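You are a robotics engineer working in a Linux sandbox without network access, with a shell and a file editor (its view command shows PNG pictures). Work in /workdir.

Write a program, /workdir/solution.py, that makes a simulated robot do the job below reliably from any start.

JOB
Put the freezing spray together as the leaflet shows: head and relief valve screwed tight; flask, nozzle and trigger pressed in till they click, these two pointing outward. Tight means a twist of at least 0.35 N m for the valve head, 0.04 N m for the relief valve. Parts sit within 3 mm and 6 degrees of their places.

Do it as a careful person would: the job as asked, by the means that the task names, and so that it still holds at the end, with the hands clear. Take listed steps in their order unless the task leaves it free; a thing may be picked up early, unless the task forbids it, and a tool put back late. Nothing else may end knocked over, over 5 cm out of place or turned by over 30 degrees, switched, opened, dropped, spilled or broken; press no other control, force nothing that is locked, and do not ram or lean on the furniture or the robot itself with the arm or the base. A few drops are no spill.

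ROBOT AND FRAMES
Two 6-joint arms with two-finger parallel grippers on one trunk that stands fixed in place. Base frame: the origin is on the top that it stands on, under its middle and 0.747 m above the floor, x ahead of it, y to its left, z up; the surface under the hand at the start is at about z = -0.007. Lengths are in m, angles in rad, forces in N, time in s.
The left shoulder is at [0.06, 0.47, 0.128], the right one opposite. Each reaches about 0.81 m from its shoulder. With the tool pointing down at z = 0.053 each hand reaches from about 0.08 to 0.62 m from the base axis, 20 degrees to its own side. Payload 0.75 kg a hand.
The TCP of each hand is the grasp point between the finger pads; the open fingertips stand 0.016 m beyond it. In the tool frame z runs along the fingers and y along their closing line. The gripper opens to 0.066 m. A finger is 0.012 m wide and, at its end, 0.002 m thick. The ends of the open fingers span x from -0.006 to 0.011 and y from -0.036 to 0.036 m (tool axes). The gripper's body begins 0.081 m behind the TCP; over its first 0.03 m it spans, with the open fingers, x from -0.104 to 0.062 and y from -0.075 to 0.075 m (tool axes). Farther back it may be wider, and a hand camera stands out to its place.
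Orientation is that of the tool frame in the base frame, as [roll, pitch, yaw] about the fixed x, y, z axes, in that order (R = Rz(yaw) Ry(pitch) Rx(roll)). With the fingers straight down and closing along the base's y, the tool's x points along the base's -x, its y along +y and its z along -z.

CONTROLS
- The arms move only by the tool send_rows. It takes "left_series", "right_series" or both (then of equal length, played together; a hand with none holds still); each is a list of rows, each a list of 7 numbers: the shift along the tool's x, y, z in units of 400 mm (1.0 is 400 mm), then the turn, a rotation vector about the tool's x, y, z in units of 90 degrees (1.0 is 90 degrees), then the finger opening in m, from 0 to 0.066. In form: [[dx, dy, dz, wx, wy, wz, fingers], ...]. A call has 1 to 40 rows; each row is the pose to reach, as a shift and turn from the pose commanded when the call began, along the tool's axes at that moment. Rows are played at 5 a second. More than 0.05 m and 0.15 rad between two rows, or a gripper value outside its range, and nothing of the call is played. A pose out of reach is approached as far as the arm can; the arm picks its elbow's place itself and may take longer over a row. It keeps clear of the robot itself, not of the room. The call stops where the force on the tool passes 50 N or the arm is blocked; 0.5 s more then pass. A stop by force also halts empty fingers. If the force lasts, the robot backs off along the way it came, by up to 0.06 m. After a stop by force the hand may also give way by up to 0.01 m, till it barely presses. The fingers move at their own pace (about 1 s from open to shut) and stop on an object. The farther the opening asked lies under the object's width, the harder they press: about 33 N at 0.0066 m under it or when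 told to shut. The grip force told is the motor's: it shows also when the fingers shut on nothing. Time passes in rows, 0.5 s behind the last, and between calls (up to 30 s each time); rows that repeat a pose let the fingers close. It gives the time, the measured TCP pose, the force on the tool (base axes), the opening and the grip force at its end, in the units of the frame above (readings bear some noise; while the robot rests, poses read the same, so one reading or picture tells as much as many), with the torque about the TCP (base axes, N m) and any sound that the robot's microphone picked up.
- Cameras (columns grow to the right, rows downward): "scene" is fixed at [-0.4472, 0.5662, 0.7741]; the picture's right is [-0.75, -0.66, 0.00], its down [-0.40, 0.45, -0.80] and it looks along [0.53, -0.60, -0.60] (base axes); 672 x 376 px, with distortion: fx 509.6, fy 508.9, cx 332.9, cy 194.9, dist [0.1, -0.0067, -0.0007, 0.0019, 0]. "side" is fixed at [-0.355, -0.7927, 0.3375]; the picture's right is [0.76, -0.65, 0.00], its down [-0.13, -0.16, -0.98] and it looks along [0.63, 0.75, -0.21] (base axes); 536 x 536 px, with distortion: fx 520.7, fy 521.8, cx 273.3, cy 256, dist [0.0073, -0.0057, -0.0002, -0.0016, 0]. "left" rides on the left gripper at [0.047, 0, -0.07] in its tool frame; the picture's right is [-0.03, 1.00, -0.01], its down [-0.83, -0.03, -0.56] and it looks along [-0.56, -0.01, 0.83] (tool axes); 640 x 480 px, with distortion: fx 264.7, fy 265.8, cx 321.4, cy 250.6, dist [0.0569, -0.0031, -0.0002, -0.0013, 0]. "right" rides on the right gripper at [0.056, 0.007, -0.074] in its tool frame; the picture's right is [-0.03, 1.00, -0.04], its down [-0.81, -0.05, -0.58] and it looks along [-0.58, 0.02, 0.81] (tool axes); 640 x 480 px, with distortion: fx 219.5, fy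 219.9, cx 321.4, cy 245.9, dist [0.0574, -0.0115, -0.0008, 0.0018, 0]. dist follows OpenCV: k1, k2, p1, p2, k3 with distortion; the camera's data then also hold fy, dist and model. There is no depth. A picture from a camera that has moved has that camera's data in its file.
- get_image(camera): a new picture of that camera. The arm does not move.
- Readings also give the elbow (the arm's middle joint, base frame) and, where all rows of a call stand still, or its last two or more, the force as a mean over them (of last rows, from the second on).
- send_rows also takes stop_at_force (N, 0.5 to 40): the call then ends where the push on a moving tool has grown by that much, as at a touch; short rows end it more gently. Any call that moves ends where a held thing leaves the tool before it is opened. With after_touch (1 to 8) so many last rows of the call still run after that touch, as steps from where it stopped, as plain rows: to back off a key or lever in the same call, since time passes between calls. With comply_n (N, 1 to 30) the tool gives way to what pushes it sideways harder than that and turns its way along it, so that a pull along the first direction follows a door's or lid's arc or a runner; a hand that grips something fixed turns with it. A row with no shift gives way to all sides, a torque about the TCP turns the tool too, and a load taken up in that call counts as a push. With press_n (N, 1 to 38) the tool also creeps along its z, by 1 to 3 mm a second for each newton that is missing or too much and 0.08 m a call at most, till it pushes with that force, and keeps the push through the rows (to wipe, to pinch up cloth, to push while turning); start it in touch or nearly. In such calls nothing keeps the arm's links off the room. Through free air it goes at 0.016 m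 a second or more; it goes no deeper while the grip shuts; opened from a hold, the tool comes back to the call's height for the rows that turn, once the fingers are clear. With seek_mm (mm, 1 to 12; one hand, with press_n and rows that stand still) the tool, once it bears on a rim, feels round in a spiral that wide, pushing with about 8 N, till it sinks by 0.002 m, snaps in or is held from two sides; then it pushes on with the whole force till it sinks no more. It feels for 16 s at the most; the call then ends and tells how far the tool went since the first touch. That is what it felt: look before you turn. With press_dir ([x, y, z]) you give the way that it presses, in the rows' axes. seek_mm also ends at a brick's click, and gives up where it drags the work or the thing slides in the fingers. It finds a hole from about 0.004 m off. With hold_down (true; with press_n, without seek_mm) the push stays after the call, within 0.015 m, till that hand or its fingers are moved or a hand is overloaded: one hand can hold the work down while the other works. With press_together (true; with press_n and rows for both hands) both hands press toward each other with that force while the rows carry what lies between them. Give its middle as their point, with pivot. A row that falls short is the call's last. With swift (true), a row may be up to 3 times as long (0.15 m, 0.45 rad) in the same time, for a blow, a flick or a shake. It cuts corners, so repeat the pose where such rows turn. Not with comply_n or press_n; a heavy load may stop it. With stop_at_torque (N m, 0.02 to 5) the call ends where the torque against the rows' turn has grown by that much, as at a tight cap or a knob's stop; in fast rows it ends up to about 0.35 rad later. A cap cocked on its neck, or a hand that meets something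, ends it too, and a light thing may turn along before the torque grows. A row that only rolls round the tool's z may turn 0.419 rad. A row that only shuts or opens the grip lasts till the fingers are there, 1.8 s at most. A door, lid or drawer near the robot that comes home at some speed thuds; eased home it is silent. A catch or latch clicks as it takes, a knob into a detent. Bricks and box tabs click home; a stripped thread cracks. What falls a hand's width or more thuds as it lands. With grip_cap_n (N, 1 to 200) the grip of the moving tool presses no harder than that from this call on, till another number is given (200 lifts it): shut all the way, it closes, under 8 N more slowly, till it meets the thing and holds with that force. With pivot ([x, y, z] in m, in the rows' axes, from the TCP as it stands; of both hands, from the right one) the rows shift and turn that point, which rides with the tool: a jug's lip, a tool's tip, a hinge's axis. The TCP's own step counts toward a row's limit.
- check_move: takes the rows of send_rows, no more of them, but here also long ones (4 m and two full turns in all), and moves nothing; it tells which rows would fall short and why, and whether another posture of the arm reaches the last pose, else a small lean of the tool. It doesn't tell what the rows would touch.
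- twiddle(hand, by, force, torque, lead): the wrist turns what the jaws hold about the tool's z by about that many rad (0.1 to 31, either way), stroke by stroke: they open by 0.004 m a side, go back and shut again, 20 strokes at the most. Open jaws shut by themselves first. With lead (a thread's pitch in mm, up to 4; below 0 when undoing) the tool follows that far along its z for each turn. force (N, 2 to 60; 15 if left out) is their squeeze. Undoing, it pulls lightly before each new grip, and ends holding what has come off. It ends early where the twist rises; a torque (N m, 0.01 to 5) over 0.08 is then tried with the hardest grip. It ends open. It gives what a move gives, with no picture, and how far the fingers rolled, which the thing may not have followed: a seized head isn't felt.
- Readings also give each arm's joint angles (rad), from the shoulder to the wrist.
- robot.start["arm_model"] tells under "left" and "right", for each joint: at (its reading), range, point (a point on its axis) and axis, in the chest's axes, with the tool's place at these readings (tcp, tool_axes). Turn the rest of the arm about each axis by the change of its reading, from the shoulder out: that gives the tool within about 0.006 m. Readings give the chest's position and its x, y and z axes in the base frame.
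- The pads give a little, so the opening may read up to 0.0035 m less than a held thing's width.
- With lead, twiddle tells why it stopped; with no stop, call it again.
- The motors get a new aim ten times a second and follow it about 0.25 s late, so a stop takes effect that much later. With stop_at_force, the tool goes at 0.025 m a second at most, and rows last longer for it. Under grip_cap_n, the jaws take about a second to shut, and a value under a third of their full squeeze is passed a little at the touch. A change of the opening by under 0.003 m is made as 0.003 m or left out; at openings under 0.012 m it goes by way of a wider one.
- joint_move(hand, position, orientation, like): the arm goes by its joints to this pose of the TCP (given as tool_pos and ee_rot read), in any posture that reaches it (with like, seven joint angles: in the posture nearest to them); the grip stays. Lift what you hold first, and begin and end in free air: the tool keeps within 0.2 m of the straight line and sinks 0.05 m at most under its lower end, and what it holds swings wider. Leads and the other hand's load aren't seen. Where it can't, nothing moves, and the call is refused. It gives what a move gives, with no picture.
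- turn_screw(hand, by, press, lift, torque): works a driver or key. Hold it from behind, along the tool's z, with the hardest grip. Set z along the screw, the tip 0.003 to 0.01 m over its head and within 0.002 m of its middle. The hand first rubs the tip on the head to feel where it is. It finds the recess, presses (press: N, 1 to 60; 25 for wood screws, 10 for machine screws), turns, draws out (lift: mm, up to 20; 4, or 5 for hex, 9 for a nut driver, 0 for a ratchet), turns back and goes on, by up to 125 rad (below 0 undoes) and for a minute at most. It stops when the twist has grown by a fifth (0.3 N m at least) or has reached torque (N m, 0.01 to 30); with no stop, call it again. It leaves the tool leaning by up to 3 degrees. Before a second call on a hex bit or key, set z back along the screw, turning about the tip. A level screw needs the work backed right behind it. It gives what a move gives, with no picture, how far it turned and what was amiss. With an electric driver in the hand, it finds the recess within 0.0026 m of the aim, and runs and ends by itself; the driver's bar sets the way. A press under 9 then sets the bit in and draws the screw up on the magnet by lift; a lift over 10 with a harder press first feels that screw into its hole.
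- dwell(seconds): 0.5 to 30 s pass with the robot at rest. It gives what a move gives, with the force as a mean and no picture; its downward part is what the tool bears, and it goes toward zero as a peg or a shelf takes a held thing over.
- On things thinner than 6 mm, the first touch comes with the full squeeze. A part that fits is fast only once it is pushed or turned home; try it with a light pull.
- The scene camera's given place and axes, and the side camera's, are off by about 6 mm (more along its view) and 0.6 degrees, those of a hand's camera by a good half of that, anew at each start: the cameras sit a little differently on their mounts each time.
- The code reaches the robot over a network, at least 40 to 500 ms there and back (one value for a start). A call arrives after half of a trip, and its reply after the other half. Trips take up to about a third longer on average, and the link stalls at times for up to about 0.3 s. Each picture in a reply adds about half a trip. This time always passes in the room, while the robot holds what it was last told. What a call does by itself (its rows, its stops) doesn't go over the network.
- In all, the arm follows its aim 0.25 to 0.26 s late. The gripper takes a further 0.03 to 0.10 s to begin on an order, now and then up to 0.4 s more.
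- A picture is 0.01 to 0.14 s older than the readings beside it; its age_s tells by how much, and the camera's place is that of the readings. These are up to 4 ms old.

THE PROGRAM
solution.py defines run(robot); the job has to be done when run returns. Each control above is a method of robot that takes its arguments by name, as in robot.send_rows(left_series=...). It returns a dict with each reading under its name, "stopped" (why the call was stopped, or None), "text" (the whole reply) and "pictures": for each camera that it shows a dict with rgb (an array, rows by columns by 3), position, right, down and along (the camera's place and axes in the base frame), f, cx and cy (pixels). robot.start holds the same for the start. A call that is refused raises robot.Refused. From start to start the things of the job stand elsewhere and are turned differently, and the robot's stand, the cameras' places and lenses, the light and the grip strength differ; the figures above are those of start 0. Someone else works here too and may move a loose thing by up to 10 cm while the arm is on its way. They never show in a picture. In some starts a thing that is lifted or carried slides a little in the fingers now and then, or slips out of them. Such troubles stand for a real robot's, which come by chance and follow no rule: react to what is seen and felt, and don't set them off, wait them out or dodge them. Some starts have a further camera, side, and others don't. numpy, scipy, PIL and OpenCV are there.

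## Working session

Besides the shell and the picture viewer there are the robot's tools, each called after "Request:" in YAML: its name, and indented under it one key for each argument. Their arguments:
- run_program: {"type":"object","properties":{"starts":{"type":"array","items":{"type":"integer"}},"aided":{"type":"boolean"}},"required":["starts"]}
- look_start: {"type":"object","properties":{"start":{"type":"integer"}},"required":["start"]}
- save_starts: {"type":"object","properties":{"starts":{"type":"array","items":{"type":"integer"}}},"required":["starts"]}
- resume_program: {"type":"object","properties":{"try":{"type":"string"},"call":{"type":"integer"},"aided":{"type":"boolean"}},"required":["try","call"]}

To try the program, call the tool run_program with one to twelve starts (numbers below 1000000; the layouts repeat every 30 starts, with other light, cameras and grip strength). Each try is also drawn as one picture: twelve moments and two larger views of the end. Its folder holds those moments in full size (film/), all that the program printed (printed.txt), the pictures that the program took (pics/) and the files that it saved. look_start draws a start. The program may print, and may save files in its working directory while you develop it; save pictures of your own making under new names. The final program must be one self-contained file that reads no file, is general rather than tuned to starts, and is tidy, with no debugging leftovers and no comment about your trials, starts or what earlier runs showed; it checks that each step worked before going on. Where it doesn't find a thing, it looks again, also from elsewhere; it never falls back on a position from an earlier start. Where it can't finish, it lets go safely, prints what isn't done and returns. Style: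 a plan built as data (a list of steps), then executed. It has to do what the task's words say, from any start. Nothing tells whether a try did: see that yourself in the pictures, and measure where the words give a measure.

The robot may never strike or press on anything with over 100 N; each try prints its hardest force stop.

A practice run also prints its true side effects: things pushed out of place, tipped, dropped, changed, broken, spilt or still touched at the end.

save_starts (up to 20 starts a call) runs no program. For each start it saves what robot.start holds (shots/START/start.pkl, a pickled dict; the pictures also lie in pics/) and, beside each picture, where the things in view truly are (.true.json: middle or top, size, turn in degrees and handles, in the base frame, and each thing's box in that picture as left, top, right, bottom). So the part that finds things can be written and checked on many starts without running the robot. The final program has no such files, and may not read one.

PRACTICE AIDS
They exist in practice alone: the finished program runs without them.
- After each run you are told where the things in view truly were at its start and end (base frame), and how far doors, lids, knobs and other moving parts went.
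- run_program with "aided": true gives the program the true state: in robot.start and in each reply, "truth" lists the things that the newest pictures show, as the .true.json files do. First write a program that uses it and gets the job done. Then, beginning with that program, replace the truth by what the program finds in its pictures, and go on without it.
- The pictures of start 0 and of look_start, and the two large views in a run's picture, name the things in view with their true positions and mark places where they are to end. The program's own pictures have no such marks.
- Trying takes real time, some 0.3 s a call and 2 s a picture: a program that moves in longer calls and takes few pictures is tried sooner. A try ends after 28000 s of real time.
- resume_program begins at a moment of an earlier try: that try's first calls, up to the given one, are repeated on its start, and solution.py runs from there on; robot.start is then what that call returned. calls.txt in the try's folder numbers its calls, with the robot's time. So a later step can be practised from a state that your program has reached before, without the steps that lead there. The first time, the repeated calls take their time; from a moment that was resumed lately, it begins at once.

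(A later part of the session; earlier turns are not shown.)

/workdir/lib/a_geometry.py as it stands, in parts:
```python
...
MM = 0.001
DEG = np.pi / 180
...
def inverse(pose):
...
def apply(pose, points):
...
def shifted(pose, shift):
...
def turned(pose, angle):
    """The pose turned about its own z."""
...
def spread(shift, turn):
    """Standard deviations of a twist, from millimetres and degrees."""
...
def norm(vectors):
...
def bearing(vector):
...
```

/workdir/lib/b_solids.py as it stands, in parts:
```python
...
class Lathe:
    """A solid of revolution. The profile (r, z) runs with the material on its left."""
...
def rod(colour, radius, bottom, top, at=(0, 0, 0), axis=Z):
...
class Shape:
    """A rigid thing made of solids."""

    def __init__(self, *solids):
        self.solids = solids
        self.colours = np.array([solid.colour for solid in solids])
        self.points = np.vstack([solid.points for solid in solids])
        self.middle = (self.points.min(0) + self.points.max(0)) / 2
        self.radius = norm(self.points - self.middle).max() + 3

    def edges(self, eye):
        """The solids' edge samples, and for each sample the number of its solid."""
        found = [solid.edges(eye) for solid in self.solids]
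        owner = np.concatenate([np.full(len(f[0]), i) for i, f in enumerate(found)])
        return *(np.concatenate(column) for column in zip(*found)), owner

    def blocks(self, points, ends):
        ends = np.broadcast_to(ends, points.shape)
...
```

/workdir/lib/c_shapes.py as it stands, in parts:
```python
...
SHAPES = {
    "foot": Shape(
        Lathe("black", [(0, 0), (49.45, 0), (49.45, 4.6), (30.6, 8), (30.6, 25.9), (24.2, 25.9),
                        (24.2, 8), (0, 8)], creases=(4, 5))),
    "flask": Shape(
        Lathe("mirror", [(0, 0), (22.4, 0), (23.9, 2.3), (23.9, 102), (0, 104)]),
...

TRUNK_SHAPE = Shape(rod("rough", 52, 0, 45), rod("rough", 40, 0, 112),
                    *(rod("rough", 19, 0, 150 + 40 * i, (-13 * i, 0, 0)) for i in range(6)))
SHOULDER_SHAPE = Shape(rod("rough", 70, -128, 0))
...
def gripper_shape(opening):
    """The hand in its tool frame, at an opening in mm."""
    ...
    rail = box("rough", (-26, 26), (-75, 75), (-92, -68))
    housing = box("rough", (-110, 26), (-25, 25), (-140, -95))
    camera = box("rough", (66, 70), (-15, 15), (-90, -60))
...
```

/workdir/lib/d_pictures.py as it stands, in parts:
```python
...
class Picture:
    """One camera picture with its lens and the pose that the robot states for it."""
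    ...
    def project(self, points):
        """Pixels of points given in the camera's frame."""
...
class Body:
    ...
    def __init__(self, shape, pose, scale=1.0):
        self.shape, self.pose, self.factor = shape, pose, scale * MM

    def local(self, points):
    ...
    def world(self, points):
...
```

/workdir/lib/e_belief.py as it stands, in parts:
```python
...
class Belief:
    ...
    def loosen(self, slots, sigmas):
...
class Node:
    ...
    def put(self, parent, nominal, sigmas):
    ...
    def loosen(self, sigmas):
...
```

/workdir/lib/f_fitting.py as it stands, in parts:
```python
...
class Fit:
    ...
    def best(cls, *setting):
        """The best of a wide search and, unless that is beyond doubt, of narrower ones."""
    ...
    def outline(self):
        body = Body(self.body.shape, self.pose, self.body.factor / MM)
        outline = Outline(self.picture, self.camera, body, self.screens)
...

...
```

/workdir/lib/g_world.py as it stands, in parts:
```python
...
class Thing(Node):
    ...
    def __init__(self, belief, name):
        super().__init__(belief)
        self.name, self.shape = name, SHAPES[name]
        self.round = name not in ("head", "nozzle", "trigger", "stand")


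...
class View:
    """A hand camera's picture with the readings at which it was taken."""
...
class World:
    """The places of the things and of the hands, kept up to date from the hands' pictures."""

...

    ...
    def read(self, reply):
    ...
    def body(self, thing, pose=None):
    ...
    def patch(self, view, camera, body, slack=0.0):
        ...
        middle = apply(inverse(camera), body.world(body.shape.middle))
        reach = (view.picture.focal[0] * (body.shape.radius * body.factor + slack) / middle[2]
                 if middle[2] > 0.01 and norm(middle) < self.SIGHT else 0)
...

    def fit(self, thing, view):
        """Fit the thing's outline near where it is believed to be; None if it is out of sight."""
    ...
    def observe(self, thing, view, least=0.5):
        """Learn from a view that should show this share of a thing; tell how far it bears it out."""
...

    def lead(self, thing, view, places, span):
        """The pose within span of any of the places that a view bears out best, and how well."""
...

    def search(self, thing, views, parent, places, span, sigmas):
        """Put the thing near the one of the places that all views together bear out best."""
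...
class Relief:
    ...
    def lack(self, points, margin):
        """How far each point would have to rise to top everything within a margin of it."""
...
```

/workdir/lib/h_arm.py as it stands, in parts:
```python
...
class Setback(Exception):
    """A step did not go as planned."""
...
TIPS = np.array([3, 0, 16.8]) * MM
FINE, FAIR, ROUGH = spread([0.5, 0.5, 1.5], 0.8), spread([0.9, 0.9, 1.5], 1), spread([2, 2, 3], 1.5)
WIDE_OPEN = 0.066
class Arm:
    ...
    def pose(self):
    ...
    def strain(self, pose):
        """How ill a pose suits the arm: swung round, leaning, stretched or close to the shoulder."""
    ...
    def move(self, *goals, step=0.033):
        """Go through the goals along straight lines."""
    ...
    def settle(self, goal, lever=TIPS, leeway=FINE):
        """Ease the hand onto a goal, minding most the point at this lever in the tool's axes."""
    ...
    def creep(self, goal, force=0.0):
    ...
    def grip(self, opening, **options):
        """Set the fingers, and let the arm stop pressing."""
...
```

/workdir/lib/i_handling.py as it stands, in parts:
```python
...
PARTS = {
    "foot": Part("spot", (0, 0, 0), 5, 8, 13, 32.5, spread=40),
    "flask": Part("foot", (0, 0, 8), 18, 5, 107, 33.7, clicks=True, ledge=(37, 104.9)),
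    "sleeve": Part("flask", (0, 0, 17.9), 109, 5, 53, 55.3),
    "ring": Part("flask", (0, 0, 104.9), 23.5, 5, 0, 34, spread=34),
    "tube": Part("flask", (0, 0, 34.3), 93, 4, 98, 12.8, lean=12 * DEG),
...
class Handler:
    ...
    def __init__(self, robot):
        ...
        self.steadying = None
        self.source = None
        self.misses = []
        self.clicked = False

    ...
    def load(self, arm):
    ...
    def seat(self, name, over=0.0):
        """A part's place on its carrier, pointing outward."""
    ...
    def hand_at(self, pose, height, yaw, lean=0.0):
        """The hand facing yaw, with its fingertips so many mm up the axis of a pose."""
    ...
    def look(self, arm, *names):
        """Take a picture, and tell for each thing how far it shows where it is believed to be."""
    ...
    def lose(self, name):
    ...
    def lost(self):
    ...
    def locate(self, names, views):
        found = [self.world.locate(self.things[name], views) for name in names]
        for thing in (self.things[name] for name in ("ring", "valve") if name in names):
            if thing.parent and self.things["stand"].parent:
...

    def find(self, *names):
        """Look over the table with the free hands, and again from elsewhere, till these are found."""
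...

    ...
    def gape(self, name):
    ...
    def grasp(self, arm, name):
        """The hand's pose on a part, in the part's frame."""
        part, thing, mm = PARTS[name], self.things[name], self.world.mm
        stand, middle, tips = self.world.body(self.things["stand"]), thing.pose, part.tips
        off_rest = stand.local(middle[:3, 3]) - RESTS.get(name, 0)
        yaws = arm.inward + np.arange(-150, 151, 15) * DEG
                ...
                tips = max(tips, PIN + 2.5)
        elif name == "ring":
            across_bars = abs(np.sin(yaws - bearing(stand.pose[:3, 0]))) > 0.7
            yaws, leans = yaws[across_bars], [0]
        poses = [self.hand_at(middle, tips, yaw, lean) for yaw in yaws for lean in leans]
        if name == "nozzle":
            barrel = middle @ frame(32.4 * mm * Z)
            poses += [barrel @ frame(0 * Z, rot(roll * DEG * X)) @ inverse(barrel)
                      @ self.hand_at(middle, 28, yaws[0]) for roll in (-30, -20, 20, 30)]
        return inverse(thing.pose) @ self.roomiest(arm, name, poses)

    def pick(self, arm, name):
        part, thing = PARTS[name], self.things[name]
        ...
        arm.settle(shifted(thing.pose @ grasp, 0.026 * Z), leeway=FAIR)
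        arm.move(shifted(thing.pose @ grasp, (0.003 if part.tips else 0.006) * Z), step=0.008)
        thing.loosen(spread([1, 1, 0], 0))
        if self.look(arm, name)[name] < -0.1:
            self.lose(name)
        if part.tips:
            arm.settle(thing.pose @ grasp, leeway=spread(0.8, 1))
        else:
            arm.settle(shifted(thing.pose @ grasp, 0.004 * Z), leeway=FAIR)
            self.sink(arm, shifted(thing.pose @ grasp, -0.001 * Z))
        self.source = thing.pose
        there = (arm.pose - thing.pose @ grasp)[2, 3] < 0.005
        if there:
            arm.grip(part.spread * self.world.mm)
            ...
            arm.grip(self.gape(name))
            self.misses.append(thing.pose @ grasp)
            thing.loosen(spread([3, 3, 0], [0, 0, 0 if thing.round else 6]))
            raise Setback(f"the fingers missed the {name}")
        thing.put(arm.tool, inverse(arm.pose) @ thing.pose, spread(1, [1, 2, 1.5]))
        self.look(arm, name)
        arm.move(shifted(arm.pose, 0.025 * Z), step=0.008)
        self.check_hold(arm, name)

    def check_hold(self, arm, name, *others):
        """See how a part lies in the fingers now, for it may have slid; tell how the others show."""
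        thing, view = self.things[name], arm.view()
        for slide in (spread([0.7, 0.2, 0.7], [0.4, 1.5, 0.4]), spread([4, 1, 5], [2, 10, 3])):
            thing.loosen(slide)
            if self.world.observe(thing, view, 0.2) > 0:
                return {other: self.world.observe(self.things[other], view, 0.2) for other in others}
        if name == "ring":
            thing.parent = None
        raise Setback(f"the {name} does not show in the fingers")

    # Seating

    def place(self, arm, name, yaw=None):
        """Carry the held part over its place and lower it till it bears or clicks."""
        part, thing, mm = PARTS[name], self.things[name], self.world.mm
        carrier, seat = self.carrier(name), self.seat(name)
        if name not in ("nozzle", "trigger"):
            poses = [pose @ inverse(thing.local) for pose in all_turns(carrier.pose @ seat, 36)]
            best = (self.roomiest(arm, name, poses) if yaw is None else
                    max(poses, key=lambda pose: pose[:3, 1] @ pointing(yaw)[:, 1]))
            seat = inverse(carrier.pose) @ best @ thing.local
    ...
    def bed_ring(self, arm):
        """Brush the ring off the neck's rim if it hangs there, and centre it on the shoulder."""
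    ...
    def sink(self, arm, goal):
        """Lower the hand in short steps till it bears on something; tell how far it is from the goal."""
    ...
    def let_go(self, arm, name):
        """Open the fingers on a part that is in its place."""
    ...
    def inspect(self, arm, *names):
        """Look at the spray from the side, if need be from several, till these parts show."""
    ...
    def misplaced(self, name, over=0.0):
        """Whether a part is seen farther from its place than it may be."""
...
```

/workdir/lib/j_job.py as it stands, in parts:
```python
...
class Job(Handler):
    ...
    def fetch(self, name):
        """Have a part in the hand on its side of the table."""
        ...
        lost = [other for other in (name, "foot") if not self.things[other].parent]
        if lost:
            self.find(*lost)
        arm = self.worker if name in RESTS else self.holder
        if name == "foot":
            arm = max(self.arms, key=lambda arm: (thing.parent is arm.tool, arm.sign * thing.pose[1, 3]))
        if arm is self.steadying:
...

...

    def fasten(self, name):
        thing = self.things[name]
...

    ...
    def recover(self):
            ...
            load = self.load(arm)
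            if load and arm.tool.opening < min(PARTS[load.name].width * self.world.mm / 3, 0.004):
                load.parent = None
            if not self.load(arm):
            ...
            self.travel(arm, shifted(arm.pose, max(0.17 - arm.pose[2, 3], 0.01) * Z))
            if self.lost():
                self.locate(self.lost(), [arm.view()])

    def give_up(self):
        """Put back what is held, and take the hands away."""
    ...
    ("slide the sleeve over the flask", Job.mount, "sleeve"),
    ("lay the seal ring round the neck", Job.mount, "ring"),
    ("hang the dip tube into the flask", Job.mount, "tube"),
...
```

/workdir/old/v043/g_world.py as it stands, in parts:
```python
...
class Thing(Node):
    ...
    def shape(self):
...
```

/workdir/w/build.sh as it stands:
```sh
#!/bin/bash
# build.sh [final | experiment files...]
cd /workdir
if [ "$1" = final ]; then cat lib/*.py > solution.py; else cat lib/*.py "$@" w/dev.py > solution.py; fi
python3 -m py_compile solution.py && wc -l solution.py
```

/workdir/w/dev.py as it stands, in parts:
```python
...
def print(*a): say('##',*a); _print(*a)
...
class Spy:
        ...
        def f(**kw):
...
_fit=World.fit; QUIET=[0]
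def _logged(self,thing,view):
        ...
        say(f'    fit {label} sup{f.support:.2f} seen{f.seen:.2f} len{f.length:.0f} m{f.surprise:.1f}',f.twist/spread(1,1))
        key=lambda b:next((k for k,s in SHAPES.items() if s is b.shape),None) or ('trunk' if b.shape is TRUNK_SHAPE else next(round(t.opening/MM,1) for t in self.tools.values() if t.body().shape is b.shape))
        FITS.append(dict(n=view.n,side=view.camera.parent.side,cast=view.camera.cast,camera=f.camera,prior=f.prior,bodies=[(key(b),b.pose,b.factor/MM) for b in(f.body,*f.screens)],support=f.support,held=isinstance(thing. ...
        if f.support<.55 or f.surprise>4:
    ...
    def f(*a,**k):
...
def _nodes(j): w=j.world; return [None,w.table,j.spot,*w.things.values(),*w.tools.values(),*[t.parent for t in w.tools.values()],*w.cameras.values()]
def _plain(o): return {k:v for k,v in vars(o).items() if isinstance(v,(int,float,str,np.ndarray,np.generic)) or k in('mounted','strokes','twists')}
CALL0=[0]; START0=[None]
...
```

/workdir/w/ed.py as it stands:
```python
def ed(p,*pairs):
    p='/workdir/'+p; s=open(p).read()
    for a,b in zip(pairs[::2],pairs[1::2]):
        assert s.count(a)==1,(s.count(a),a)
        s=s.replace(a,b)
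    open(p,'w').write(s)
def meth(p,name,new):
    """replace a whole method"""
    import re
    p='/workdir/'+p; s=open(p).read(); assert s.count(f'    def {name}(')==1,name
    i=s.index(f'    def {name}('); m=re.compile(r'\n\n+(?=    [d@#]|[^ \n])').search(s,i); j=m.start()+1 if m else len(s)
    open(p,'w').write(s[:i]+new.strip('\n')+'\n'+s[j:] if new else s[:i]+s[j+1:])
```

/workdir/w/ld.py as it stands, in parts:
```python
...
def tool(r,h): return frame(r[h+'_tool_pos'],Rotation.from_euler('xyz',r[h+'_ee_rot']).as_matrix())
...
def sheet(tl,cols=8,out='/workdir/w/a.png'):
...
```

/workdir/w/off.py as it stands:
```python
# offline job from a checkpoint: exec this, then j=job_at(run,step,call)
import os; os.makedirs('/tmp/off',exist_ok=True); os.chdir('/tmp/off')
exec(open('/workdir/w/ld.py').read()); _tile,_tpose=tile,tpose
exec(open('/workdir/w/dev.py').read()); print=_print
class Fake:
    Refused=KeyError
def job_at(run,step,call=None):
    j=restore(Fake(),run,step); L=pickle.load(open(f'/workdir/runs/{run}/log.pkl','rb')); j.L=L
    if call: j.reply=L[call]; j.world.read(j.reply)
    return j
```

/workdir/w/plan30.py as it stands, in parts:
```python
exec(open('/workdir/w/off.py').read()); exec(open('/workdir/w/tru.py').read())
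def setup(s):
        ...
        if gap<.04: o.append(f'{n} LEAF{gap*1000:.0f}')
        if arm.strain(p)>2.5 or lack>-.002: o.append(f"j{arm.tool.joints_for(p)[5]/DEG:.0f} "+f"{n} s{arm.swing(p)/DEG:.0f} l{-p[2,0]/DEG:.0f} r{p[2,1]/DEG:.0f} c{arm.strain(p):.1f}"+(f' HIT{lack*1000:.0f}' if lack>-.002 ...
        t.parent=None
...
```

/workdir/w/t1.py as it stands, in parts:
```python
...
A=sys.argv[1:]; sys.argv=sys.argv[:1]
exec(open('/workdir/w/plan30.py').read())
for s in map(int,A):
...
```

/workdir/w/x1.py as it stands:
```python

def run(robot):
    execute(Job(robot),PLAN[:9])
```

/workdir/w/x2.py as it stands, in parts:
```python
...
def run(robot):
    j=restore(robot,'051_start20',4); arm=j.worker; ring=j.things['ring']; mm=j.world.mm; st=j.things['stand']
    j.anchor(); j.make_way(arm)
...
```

```bash
cd /workdir && export OMP_NUM_THREADS=1 OPENBLAS_NUM_THREADS=1 && python - <<'E'
exec(open('w/ed.py').read())
ed('lib/b_solids.py','''    """A rigid thing made of solids."""

    def __init__(self, *solids):
        self.solids = solids
''','''    """A rigid thing made of solids, stretched along its axes by some factors."""

    def __init__(self, *solids, stretch=(1, 1, 1)):
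        self.solids, self.stretch = solids, np.array(stretch)
''')
ed('lib/d_pictures.py','''        self.shape, self.pose, self.factor = shape, pose, scale * MM
''','''        self.shape, self.pose, self.scale = shape, pose, scale
        self.factor = scale * MM * shape.stretch
''')
ed('lib/f_fitting.py','self.body.factor / MM','self.body.scale')
ed('lib/g_world.py','body.shape.radius * body.factor','body.shape.radius * body.scale * MM')
ed('w/dev.py','b.factor/MM','b.scale',"if s is b.shape),None)","if s.solids[0] is b.shape.solids[0]),None)")
E
cat > w/t2.py <<'E'
exec(open('/workdir/w/off.py').read())
tl=[]
def files(run,side): return sorted(glob.glob(f'/workdir/runs/{run}/pics/*_{side}.png'),key=lambda f:int(os.path.basename(f).split('_')[0]))
for base,run,ns,depth,lean in(('051_start20','053_start20',(36,51,65,80),3,-10),('051_start20','052_start20',(62,),0,0),('051_start26','051_start26',(162,282),0,0)):
    L=pickle.load(open(f'/workdir/runs/{run}/log.pkl','rb')); idx=[i for i,r in enumerate(L) if 'right' in r.get('pictures',{})]; F=dict(zip(idx[::-1],files(run,'right')[::-1]))
    j=job_at(base,4); ring=j.things['ring']
    for n in ns:
        n-=1; v=View(j.world.cameras['right'],L[n-1],{**L[n]['pictures']['right'],'rgb':cv2.imread(F[n])[...,::-1]}); o=[]
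        for s in(1,1.03,1.06,1.09,1.13):
            ring.shape=Shape(*SHAPES['ring'].solids,stretch=(1/s,s,1))
            ring.put(j.worker.tool,inverse(j.hand_at(np.eye(4),-depth,0,lean*DEG)),spread([2,.7,1.5],[2,3,2])); f=_fit(j.world,ring,v); o.append(f'{f.support:.2f} {f.twist[0]*1000:.1f},{f.twist[2]*1000:.1f},{f.twist[4]/DEG:.0f}'); tl.append(_tile(f,f'{s}',200))
        print(run,n,*o,sep=' | ')
sheet(tl,10)
E
python w/t2.py
```

```text
053_start20 | 35 | 0.20 0.5,-2.4,-0 | 0.34 0.2,-3.7,-1 | 0.39 0.4,-3.3,-0 | 0.45 1.0,-2.5,-0 | 0.56 1.0,-1.4,-1
053_start20 | 50 | 0.19 1.9,-1.9,-0 | 0.19 -0.1,0.2,0 | 0.34 0.3,-4.0,-1 | 0.37 0.4,-3.5,-1 | 0.44 0.0,-2.7,-1
053_start20 | 64 | 0.37 0.7,-3.2,-0 | 0.43 0.7,-2.7,-0 | 0.50 0.6,-2.2,-0 | 0.58 0.2,-1.1,-0 | 0.78 0.2,0.8,-0
053_start20 | 79 | 0.22 0.9,-0.7,0 | 0.34 0.0,-3.5,-1 | 0.39 0.7,-2.4,-1 | 0.44 0.6,-1.3,-1 | 0.50 -0.2,0.2,-1
052_start20 | 61 | 0.47 0.1,-1.2,7 | 0.56 -0.3,-0.4,6 | 0.69 -1.5,1.5,6 | 0.82 -1.7,1.8,5 | 0.93 -1.2,0.8,1
051_start26 | 161 | 0.30 1.1,-2.3,6 | 0.36 1.0,-1.9,5 | 0.40 0.3,-1.7,5 | 0.47 -1.0,0.0,4 | 0.63 -1.0,1.7,5
051_start26 | 281 | 0.34 -0.1,-2.2,-6 | 0.37 -0.4,-2.2,-5 | 0.43 -0.4,-1.1,-5 | 0.51 0.0,-0.5,-4 | 0.74 0.6,1.4,-3
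```

```bash
cd /workdir && export OMP_NUM_THREADS=1 OPENBLAS_NUM_THREADS=1 && python - <<'E'
exec(open('w/ed.py').read())
ed('w/t2.py','for s in(1,1.03,1.06,1.09,1.13):','for s in(1.06,1.1,1.14,1.18,1.22):','(1/s,s,1)','(2-s,s,1)')
E
python w/t2.py
```

```text
053_start20 | 35 | 0.39 0.5,-3.1,-0 | 0.50 0.6,-1.9,-1 | 0.62 0.9,0.1,-1 | 0.78 0.6,2.6,-1 | 0.85 0.5,2.7,-1
053_start20 | 50 | 0.34 0.3,-4.0,-1 | 0.41 0.3,-3.2,-1 | 0.50 0.2,-1.7,-1 | 0.61 1.3,0.9,-1 | 0.81 0.3,3.3,-1
053_start20 | 64 | 0.50 0.7,-1.9,-0 | 0.63 0.1,-0.4,-0 | 0.87 0.2,1.5,0 | 0.89 0.3,2.2,0 | 0.69 0.2,3.0,0
053_start20 | 79 | 0.38 0.5,-2.5,-1 | 0.48 0.5,-0.9,-1 | 0.57 -0.0,0.8,-1 | 0.70 -0.5,2.9,-1 | 0.78 0.2,5.3,-0
052_start20 | 61 | 0.68 -1.4,1.2,6 | 0.87 -1.8,1.8,3 | 0.91 -1.5,1.2,-1 | 0.71 -1.2,0.9,-5 | 0.64 -1.3,1.3,-9
051_start26 | 161 | 0.42 1.1,-1.1,5 | 0.55 -1.4,0.5,4 | 0.71 -1.0,2.1,4 | 0.79 -0.9,1.0,1 | 0.79 -1.2,2.0,-0
051_start26 | 281 | 0.46 0.9,-1.1,-3 | 0.58 0.6,1.3,-3 | 0.80 0.7,1.5,-2 | 0.82 0.5,0.4,1 | 0.71 0.7,1.6,2
```

View /workdir/w/a.png

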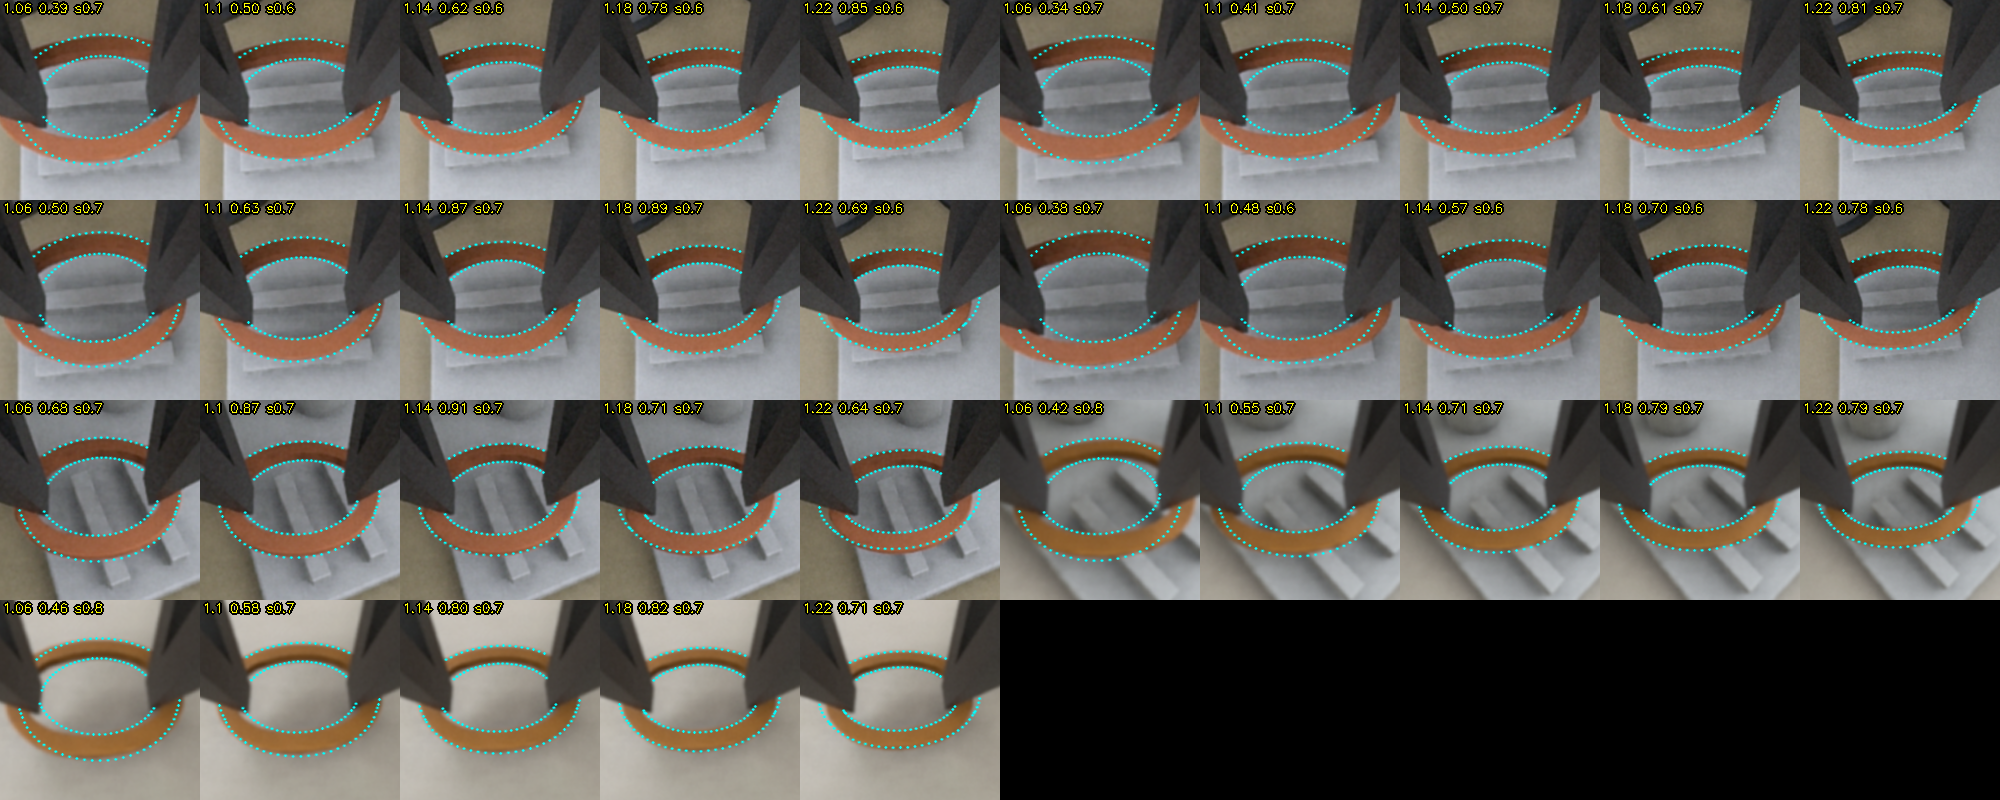

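```bash
cd /workdir && export OMP_NUM_THREADS=1 OPENBLAS_NUM_THREADS=1 && python - <<'E'
exec(open('w/ed.py').read())
ed('w/t2.py','for s in(1.06,1.1,1.14,1.18,1.22):','for s in((17,23.6,.84,1.17),(17.2,23.8,.83,1.16),(17.2,23.8,.82,1.18),(17,23.6,.86,1.18),(17.4,23.8,.84,1.15)):',
"Shape(*SHAPES['ring'].solids,stretch=(2-s,s,1))","Shape(Lathe('orange',[(s[0],0),(s[1],0),(s[1],4.5),(s[0],4.5)],hollow=True),stretch=(*s[2:],1))")
E
python w/t2.py
```

```text
053_start20 | 35 | 0.63 0.8,-0.2,-0 | 0.64 0.7,0.1,-0 | 0.72 0.5,0.6,-0 | 0.59 0.2,-1.6,-0 | 0.63 0.1,-0.6,-0
053_start20 | 50 | 0.47 0.5,-1.9,-0 | 0.50 0.0,-1.8,-0 | 0.54 0.1,-1.3,-0 | 0.45 0.1,-2.7,-0 | 0.48 1.2,-1.2,-1
053_start20 | 64 | 0.83 0.3,-0.5,1 | 0.85 0.3,-0.2,1 | 0.82 0.2,-0.1,0 | 0.83 0.2,-1.8,0 | 0.86 0.3,-0.2,1
053_start20 | 79 | 0.56 0.2,0.3,-0 | 0.57 0.1,0.5,-0 | 0.62 -0.6,1.2,-1 | 0.53 0.1,-0.6,-0 | 0.58 0.2,0.2,-1
052_start20 | 61 | 0.72 -1.4,0.6,-4 | 0.74 -1.4,0.6,-4 | 0.73 -1.5,1.1,-5 | 0.77 -0.1,-1.6,-5 | 0.83 -1.1,0.3,-3
051_start26 | 161 | 0.67 -0.5,-0.3,2 | 0.69 -0.5,-0.2,2 | 0.71 -0.3,-0.5,0 | 0.65 -0.2,-1.2,2 | 0.70 -0.6,0.3,2
051_start26 | 281 | 0.71 0.1,-1.1,0 | 0.73 0.1,-0.9,0 | 0.75 0.0,-1.2,1 | 0.73 -0.2,-2.0,-0 | 0.76 0.2,-0.5,-0
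```

```bash
cd /workdir && export OMP_NUM_THREADS=1 OPENBLAS_NUM_THREADS=1 && python - <<'E'
exec(open('w/ed.py').read())
ed('lib/c_shapes.py','''
TRUNK_SHAPE =''','''DRAWN_RINGS = [Shape(*SHAPES["ring"].solids, stretch=(1 - share, 1 + share, 1))
               for share in (0.08, 0.14, 0.2, 0.25)]

TRUNK_SHAPE =''')
ed('lib/g_world.py','''        self.name, self.shape = name, SHAPES[name]
        self.round = name not in ("head", "nozzle", "trigger", "stand")
''','''        self.name, self.held_shape = name, SHAPES[name]
        self.round = name not in ("head", "nozzle", "trigger", "stand")

    @property
    def shape(self):
        return self.held_shape if isinstance(self.parent, Tool) else SHAPES[self.name]
''','''    def lead(self, thing, view, places, span):''','''    def choose_shape(self, thing, view, shapes):
        """Give a held thing the one of some shapes that a view bears out best."""
        supports = []
        for shape in shapes:
            thing.held_shape = shape
            supports.append(self.fit(thing, view).support)
        thing.held_shape = shapes[np.argmax(supports)]

    def lead(self, thing, view, places, span):''')
ed('lib/i_handling.py','23.5, 5, 0, 34, spread=34)','27, 5, -3, 31.4, spread=31.4)',
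'''        found = [self.world.locate(self.things[name], views) for name in names]
''','''        if "ring" in names and "sleeve" in self.mounted and self.locate_on_neck(views):
            names = [name for name in names if name != "ring"]
        found = [self.world.locate(self.things[name], views) for name in names]
''',
'''    def find(self, *names):''','''    def locate_on_neck(self, views):
        flask, span = self.things["flask"], spread([5, 5, 7], [15, 15, 0])
        places = [flask.pose @ self.seat("ring", over) for over in (0, 10, 20)]
        return self.world.search(self.things["ring"], views, flask, places, span, span / 2)

    def find(self, *names):''',
'''        stand, middle, tips = self.world.body(self.things["stand"]), thing.pose, part.tips
''','''        stand, middle, tips = self.world.body(self.things["stand"]), thing.pose, part.tips
''',
'''        elif name == "ring":
            across_bars = abs(np.sin(yaws - bearing(stand.pose[:3, 0]))) > 0.7
            yaws, leans = yaws[across_bars], [0]
        poses = [self.hand_at(middle, tips, yaw, lean) for yaw in yaws for lean in leans]
''','''        poses = [self.hand_at(middle, tips, yaw, lean) for yaw in yaws for lean in leans]
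        if name == "ring":
            poses = self.between_bars(arm, off_rest) or [
                self.hand_at(middle, 0, yaw) for yaw in yaws
                if abs(np.sin(yaw - bearing(stand.pose[:3, 0]))) > 0.7]
''',
'''    def pick(self, arm, name):''','''    def between_bars(self, arm, off_rest):
        """The free poses of the hand with its fingertips deep in the ring, between the bars."""
        ring, across = self.things["ring"], self.things["stand"].pose[:3, 0]
        if norm(off_rest / [5.5, 14, 4]) > 1 or len(self.misses) > 1:
            return []
        middle = shifted(ring.pose, -(off_rest[0] - np.clip(off_rest[0], -1, 1)) * MM * across)
        relief, hand = self.world.relief(arm.tool, ring), gripper_shape(30).points * MM
        poses = [self.hand_at(middle, PARTS["ring"].tips, bearing(way * across), lean * DEG)
                 for way in (-1, 1) for lean in (-12, 0, 12)]
        return [pose for pose in poses if arm.strain(pose) < 5
                and relief.lack(apply(pose, hand[hand[:, 2] < 0]), 0).max() < 0]

    def pick(self, arm, name):''',
'''        arm.move(shifted(thing.pose @ grasp, (0.003 if part.tips else 0.006) * Z), step=0.008)
''','''        arm.move(shifted(thing.pose @ grasp, (0.008 if name == "ring" else 0.003) * Z), step=0.008)
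''',
'''        if part.tips:
            arm.settle(thing.pose @ grasp, leeway=spread(0.8, 1))
        else:
            arm.settle(shifted(thing.pose @ grasp, 0.004 * Z), leeway=FAIR)
            self.sink(arm, shifted(thing.pose @ grasp, -0.001 * Z))
''','''        if name == "ring":
            self.dip(arm, thing.pose @ grasp)
        else:
            arm.settle(thing.pose @ grasp, leeway=spread(0.8, 1))
''',
'''        thing.put(arm.tool, inverse(arm.pose) @ thing.pose, spread(1, [1, 2, 1.5]))
        self.look(arm, name)
        arm.move(shifted(arm.pose, 0.025 * Z), step=0.008)
        self.check_hold(arm, name)
''','''        held = inverse(arm.pose) @ turned(thing.pose, bearing(grasp[:3, 0]) * thing.round)
        thing.put(arm.tool, held, spread(1, [1, 2, 1.5]))
        self.misses.append(arm.pose)
        self.check_hold(arm, name)
        arm.move(shifted(arm.pose, 0.025 * Z), step=0.008)
        self.check_hold(arm, name)
        self.misses = []

    def dip(self, arm, goal):
        """Lower the fingertips to a goal, or till they barely touch."""
        arm.settle(shifted(goal, 0.006 * Z), leeway=spread([0.7, 0.7, 1.5], 1))
        if self.sink(arm, shifted(goal, 0.001 * Z)) > -0.002:
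            arm.creep(shifted(arm.pose, 0.0007 * Z))
''')
meth('lib/i_handling.py','check_hold','''
    def check_hold(self, arm, name, *others):
        """See how a part lies in the fingers now, for it may have slid; tell how the others show."""
        thing, view = self.things[name], arm.view()
        for slide in (spread([0.7, 0.2, 0.7], [0.4, 1.5, 0.4]), spread([4, 1, 5], [2, 10, 3])):
            thing.loosen(slide)
            if name == "ring":
                self.world.choose_shape(thing, view, DRAWN_RINGS)
            if self.world.observe(thing, view, 0.2) > 0 and self.holds(arm, name):
                return {other: self.world.observe(self.things[other], view, 0.2) for other in others}
        if name == "ring" or not self.holds(arm, name):
            thing.parent = None
            arm.grip(self.gape(name))
        raise Setback(f"the {name} does not show in the fingers")

    def holds(self, arm, name):
        """Whether the fingers stand open by a part's width, with the part between them."""
        thing, width = self.things[name], PARTS[name].width * self.world.mm
        points = self.world.body(thing, thing.local).world(thing.shape.points)
        return points[:, 2].min() < TIPS[2] + 0.002 and 0.5 < arm.tool.opening / width < 1.19 or False
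''')
E
sed -n '/def pick/,/def holds/p' lib/i_handling.py | head -5
```

```text
    def pick(self, arm, name):
        part, thing = PARTS[name], self.things[name]
        arm.fingers = WIDE_OPEN
        for _ in range(3):
            grasp, believed = self.grasp(arm, name), thing.pose
```

```bash
cd /workdir && export OMP_NUM_THREADS=1 OPENBLAS_NUM_THREADS=1 && python - <<'E'
exec(open('w/ed.py').read())
meth('lib/i_handling.py','holds','''
    def holds(self, arm, name):
        """Whether a part is still in the fingers; the limp ring does not show in their opening."""
        if name == "ring":
            return self.things[name].local[2, 3] < TIPS[2] + 0.006
        return self.gripped / 3 < arm.tool.opening < self.gripped + 0.004
''')
meth('lib/i_handling.py','dip','''
    def graze(self, arm, goal):
        """Lower the fingertips onto what a thing lies on, and take the weight off them again."""
        arm.settle(shifted(goal, 0.004 * Z), leeway=FAIR)
        self.sink(arm, shifted(goal, -0.001 * Z))
        arm.creep(shifted(arm.pose, 0.0008 * Z))
''')
ed('lib/i_handling.py','''        if name == "ring":
            self.dip(arm, thing.pose @ grasp)''','''        if abs(apply(grasp, TIPS)[2]) < 0.001:
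            self.graze(arm, thing.pose @ grasp)''',
'''        self.source = None
''','''        self.source, self.gripped = None, 0.0
''',
'''        self.misses.append(arm.pose)
''','''        self.gripped = arm.tool.opening
''',
'''        self.source = thing.pose
''','''        self.source = thing.pose
        self.misses.append(thing.pose @ grasp)
''',
'''            self.misses.append(thing.pose @ grasp)
            thing.loosen''','''            thing.loosen''')
ed('lib/j_job.py','''            if name == "ring":
                self.bed_ring(arm)
''','',
'''    def fasten(self, name):''','''    def lay_ring(self):
        if self.things["ring"].parent is not self.things["flask"]:
            self.place(self.fetch("ring"), "ring")
            self.let_go(self.worker, "ring")
        if self.inspect(self.worker, "ring"):
            self.lose("ring")
        self.bed_ring(self.worker)
        if self.misplaced("ring"):
            raise Setback("the ring does not lie on the flask's shoulder")
        self.mounted.append("ring")

    def fasten(self, name):''',
'Job.mount, "ring"),','Job.lay_ring),',
'''            if load and arm.tool.opening < min(PARTS[load.name].width * self.world.mm / 3, 0.004):
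''','''            if load and not self.holds(arm, load.name):
''',
'''            if self.lost():
                self.locate(self.lost(), [arm.view()])
''','''            if self.lost():
                arm.grip(arm.fingers if self.load(arm) else WIDE_OPEN)
                self.locate(self.lost(), [arm.view()])
''',
'''        if lost:
            self.find(*lost)
''','''        if lost:
            self.find(*lost)
        if name == "ring" and thing.parent is self.things["flask"]:
            raise Setback("the ring has fallen onto the flask")
''')
ed('w/plan30.py',"if arm.strain(p)>2.5 or lack>-.002:","if arm.strain(p)>2.5 or lack>-.002 or n=='ring':")
ed('w/dev.py',"k in('mounted','strokes','twists')","k in('mounted','strokes','misses')")
E
python w/plan30.py $(seq 0 29) | sed 's/ | [a-z]* LEAF[0-9]*//g' | paste - - ; w/build.sh w/x1.py
```

```text
0 | j2 ring s-10 l-12 r0 c0.7 HIT4	1 | j-3 ring s-8 l-12 r0 c0.7 HIT2
2 | j-7 ring s-9 l-12 r0 c0.7 HIT165	3 | j-27 ring s20 l-12 r0 c0.8 HIT3
4 | j-3 ring s-5 l-12 r0 c0.7 HIT4	5 | j-12 ring s4 l-12 r0 c0.7
6 | j-22 ring s12 l-12 r0 c0.7	7 | j-10 ring s2 l-12 r0 c0.7
8 | j-3 ring s0 l-12 r0 c0.7	9 | j-17 ring s4 l-12 r0 c0.7
10 | j42 ring s-61 l-12 r0 c1.3	11 | j124 ring s-120 l-0 r0 c2.2 | j-111 nozzle s145 l0 r29 c66.8
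12 | j84 ring s-90 l-0 r0 c1.2	13 | j129 ring s-150 l-0 r0 c3.4
14 | j-1 ring s-22 l-12 r0 c0.8	15 | j7 ring s-16 l-12 r0 c0.7
16 | j-3 ring s-15 l-12 r0 c0.7	17 | j92 ring s-120 l-0 r0 c2.2
18 | j122 ring s-120 l-0 r0 c2.2	19 | j-35 ring s15 l-12 r0 c0.7
20 | j105 ring s-105 l-0 r0 c1.7	21 | j78 ring s-90 l-0 r0 c1.2
22 | j126 ring s-150 l-0 r0 c3.4	23 | j105 ring s-120 l-0 r0 c2.2
24 | j-24 ring s13 l-12 r0 c0.7 HIT10	25 | j100 ring s-120 l-0 r0 c2.2
26 | j125 ring s-150 l-0 r0 c3.4 | j161 nozzle s174 l-0 r0 c4.6	27 -
28 | j-8 ring s-5 l-12 r0 c0.7 HIT10	29 | j115 ring s-120 l-0 r0 c2.2
2093 solution.py
```

```bash
cd /workdir && export OMP_NUM_THREADS=1 OPENBLAS_NUM_THREADS=1 && cat > w/t2.py <<'E'
exec(open('/workdir/w/ld.py').read())
tl=[]
for s,cam in ((0,'side'),(1,'side'),(2,'side'),(4,'side'),(5,'side'),(0,'scene')):
    st=pickle.load(open(f'/workdir/shots/{s}/start.pkl','rb'))
    P=Picture(st['pictures'][cam]); pts=TRUNK_SHAPE.points*MM; print(P.stated[:3,3])
    px=P.project(apply(inverse(P.stated),pts)); lo,hi=px.min(0),px.max(0); c=(lo+hi)/2; S=560; k=S*.95/(hi-lo).max()
    im=cv2.warpAffine((255*(st['pictures'][cam]['rgb'][...,::-1]/255)**.55).astype(np.uint8),np.array([[k,0,130-k*c[0]],[0,k,S/2-k*c[1]]]),(260,S),flags=cv2.INTER_CUBIC)
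    for u in px: cv2.circle(im,tuple(int(v) for v in ((u-c)*k+[130,S/2])*8),4,(255,255,0),-1,cv2.LINE_AA,3)
    tl.append(im)
sheet(tl,6)
E
python w/t2.py
```

```text
[-0.35 -0.79  0.34]
[-0.31 -0.59  0.37]
[-0.8  -0.45  0.63]
[-1.63  0.98  0.67]
[-0.33 -0.59  0.46]
[-0.45  0.57  0.77]
```

View /workdir/w/a.png

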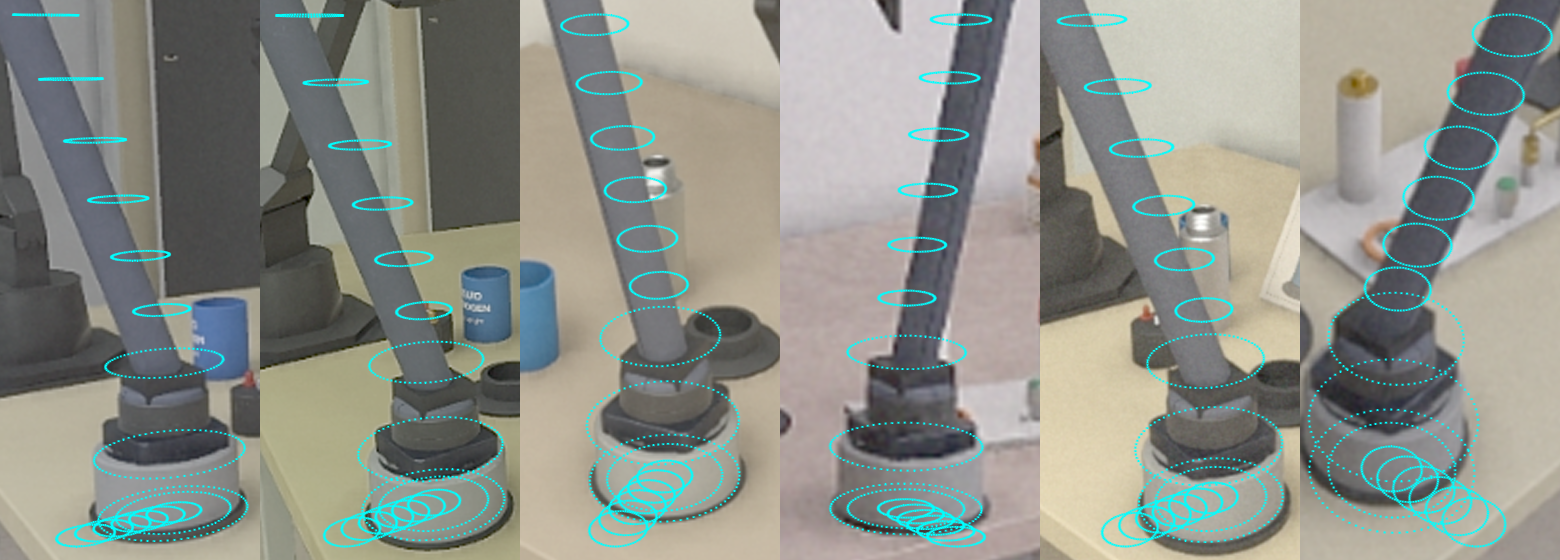

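```bash
cd /workdir && export OMP_NUM_THREADS=1 OPENBLAS_NUM_THREADS=1 && python - <<'E'
exec(open('w/ed.py').read())
ed('lib/c_shapes.py','''rod("rough", 40, 0, 112),
                    *(rod("rough", 19, 0, 150 + 40 * i, (-13 * i, 0, 0)) for i in range(6)))''','''rod("rough", 45, 0, 64), rod("rough", 34, 0, 105),
                    *(rod("rough", 17, 90 + 40 * i, 130 + 40 * i, (-4 - 16 * i, 0, 0))
                      for i in range(6)))''',
'(-110, 26), (-25, 25), (-140, -95)','(-106, 26), (-24, 24), (-138, -98)')
E
python w/plan30.py $(seq 0 29) | sed 's/ | [a-z]* LEAF[0-9]*//g' | paste - - ; w/build.sh w/x1.py
```

```text
0 | j2 ring s-10 l-12 r0 c0.7 HIT4	1 | j-3 ring s-8 l-12 r0 c0.7 HIT2
2 | j-7 ring s-9 l-12 r0 c0.7 HIT14	3 | j-27 ring s20 l-12 r0 c0.8 HIT3
4 | j-3 ring s-5 l-12 r0 c0.7 HIT4	5 | j-12 ring s4 l-12 r0 c0.7
6 | j-22 ring s12 l-12 r0 c0.7	7 | j-10 ring s2 l-12 r0 c0.7
8 | j-3 ring s0 l-12 r0 c0.7	9 | j-17 ring s4 l-12 r0 c0.7
10 | j42 ring s-61 l-12 r0 c1.3	11 | j-4 ring s10 l-12 r0 c0.7 | j-111 nozzle s145 l0 r29 c66.8
12 | j84 ring s-90 l-0 r0 c1.2	13 | j129 ring s-150 l-0 r0 c3.4
14 | j-1 ring s-22 l-12 r0 c0.8	15 | j7 ring s-16 l-12 r0 c0.7
16 | j-3 ring s-15 l-12 r0 c0.7	17 | j92 ring s-120 l-0 r0 c2.2
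18 | j122 ring s-120 l-0 r0 c2.2	19 | j-35 ring s15 l-12 r0 c0.7
20 | j105 ring s-105 l-0 r0 c1.7	21 | j78 ring s-90 l-0 r0 c1.2
22 | j126 ring s-150 l-0 r0 c3.4	23 | j105 ring s-120 l-0 r0 c2.2
24 | j-24 ring s13 l-12 r0 c0.7 HIT10	25 | j100 ring s-120 l-0 r0 c2.2
26 | j125 ring s-150 l-0 r0 c3.4 | j161 nozzle s174 l-0 r0 c4.6	27 -
28 | j-8 ring s-5 l-12 r0 c0.7 HIT10	29 | j115 ring s-120 l-0 r0 c2.2
2094 solution.py
```

```bash
cd /workdir && sed -i 's/PLAN\[:9\]/PLAN[:7]/' w/x1.py && w/build.sh w/x1.py
```

```text
2094 solution.py
```

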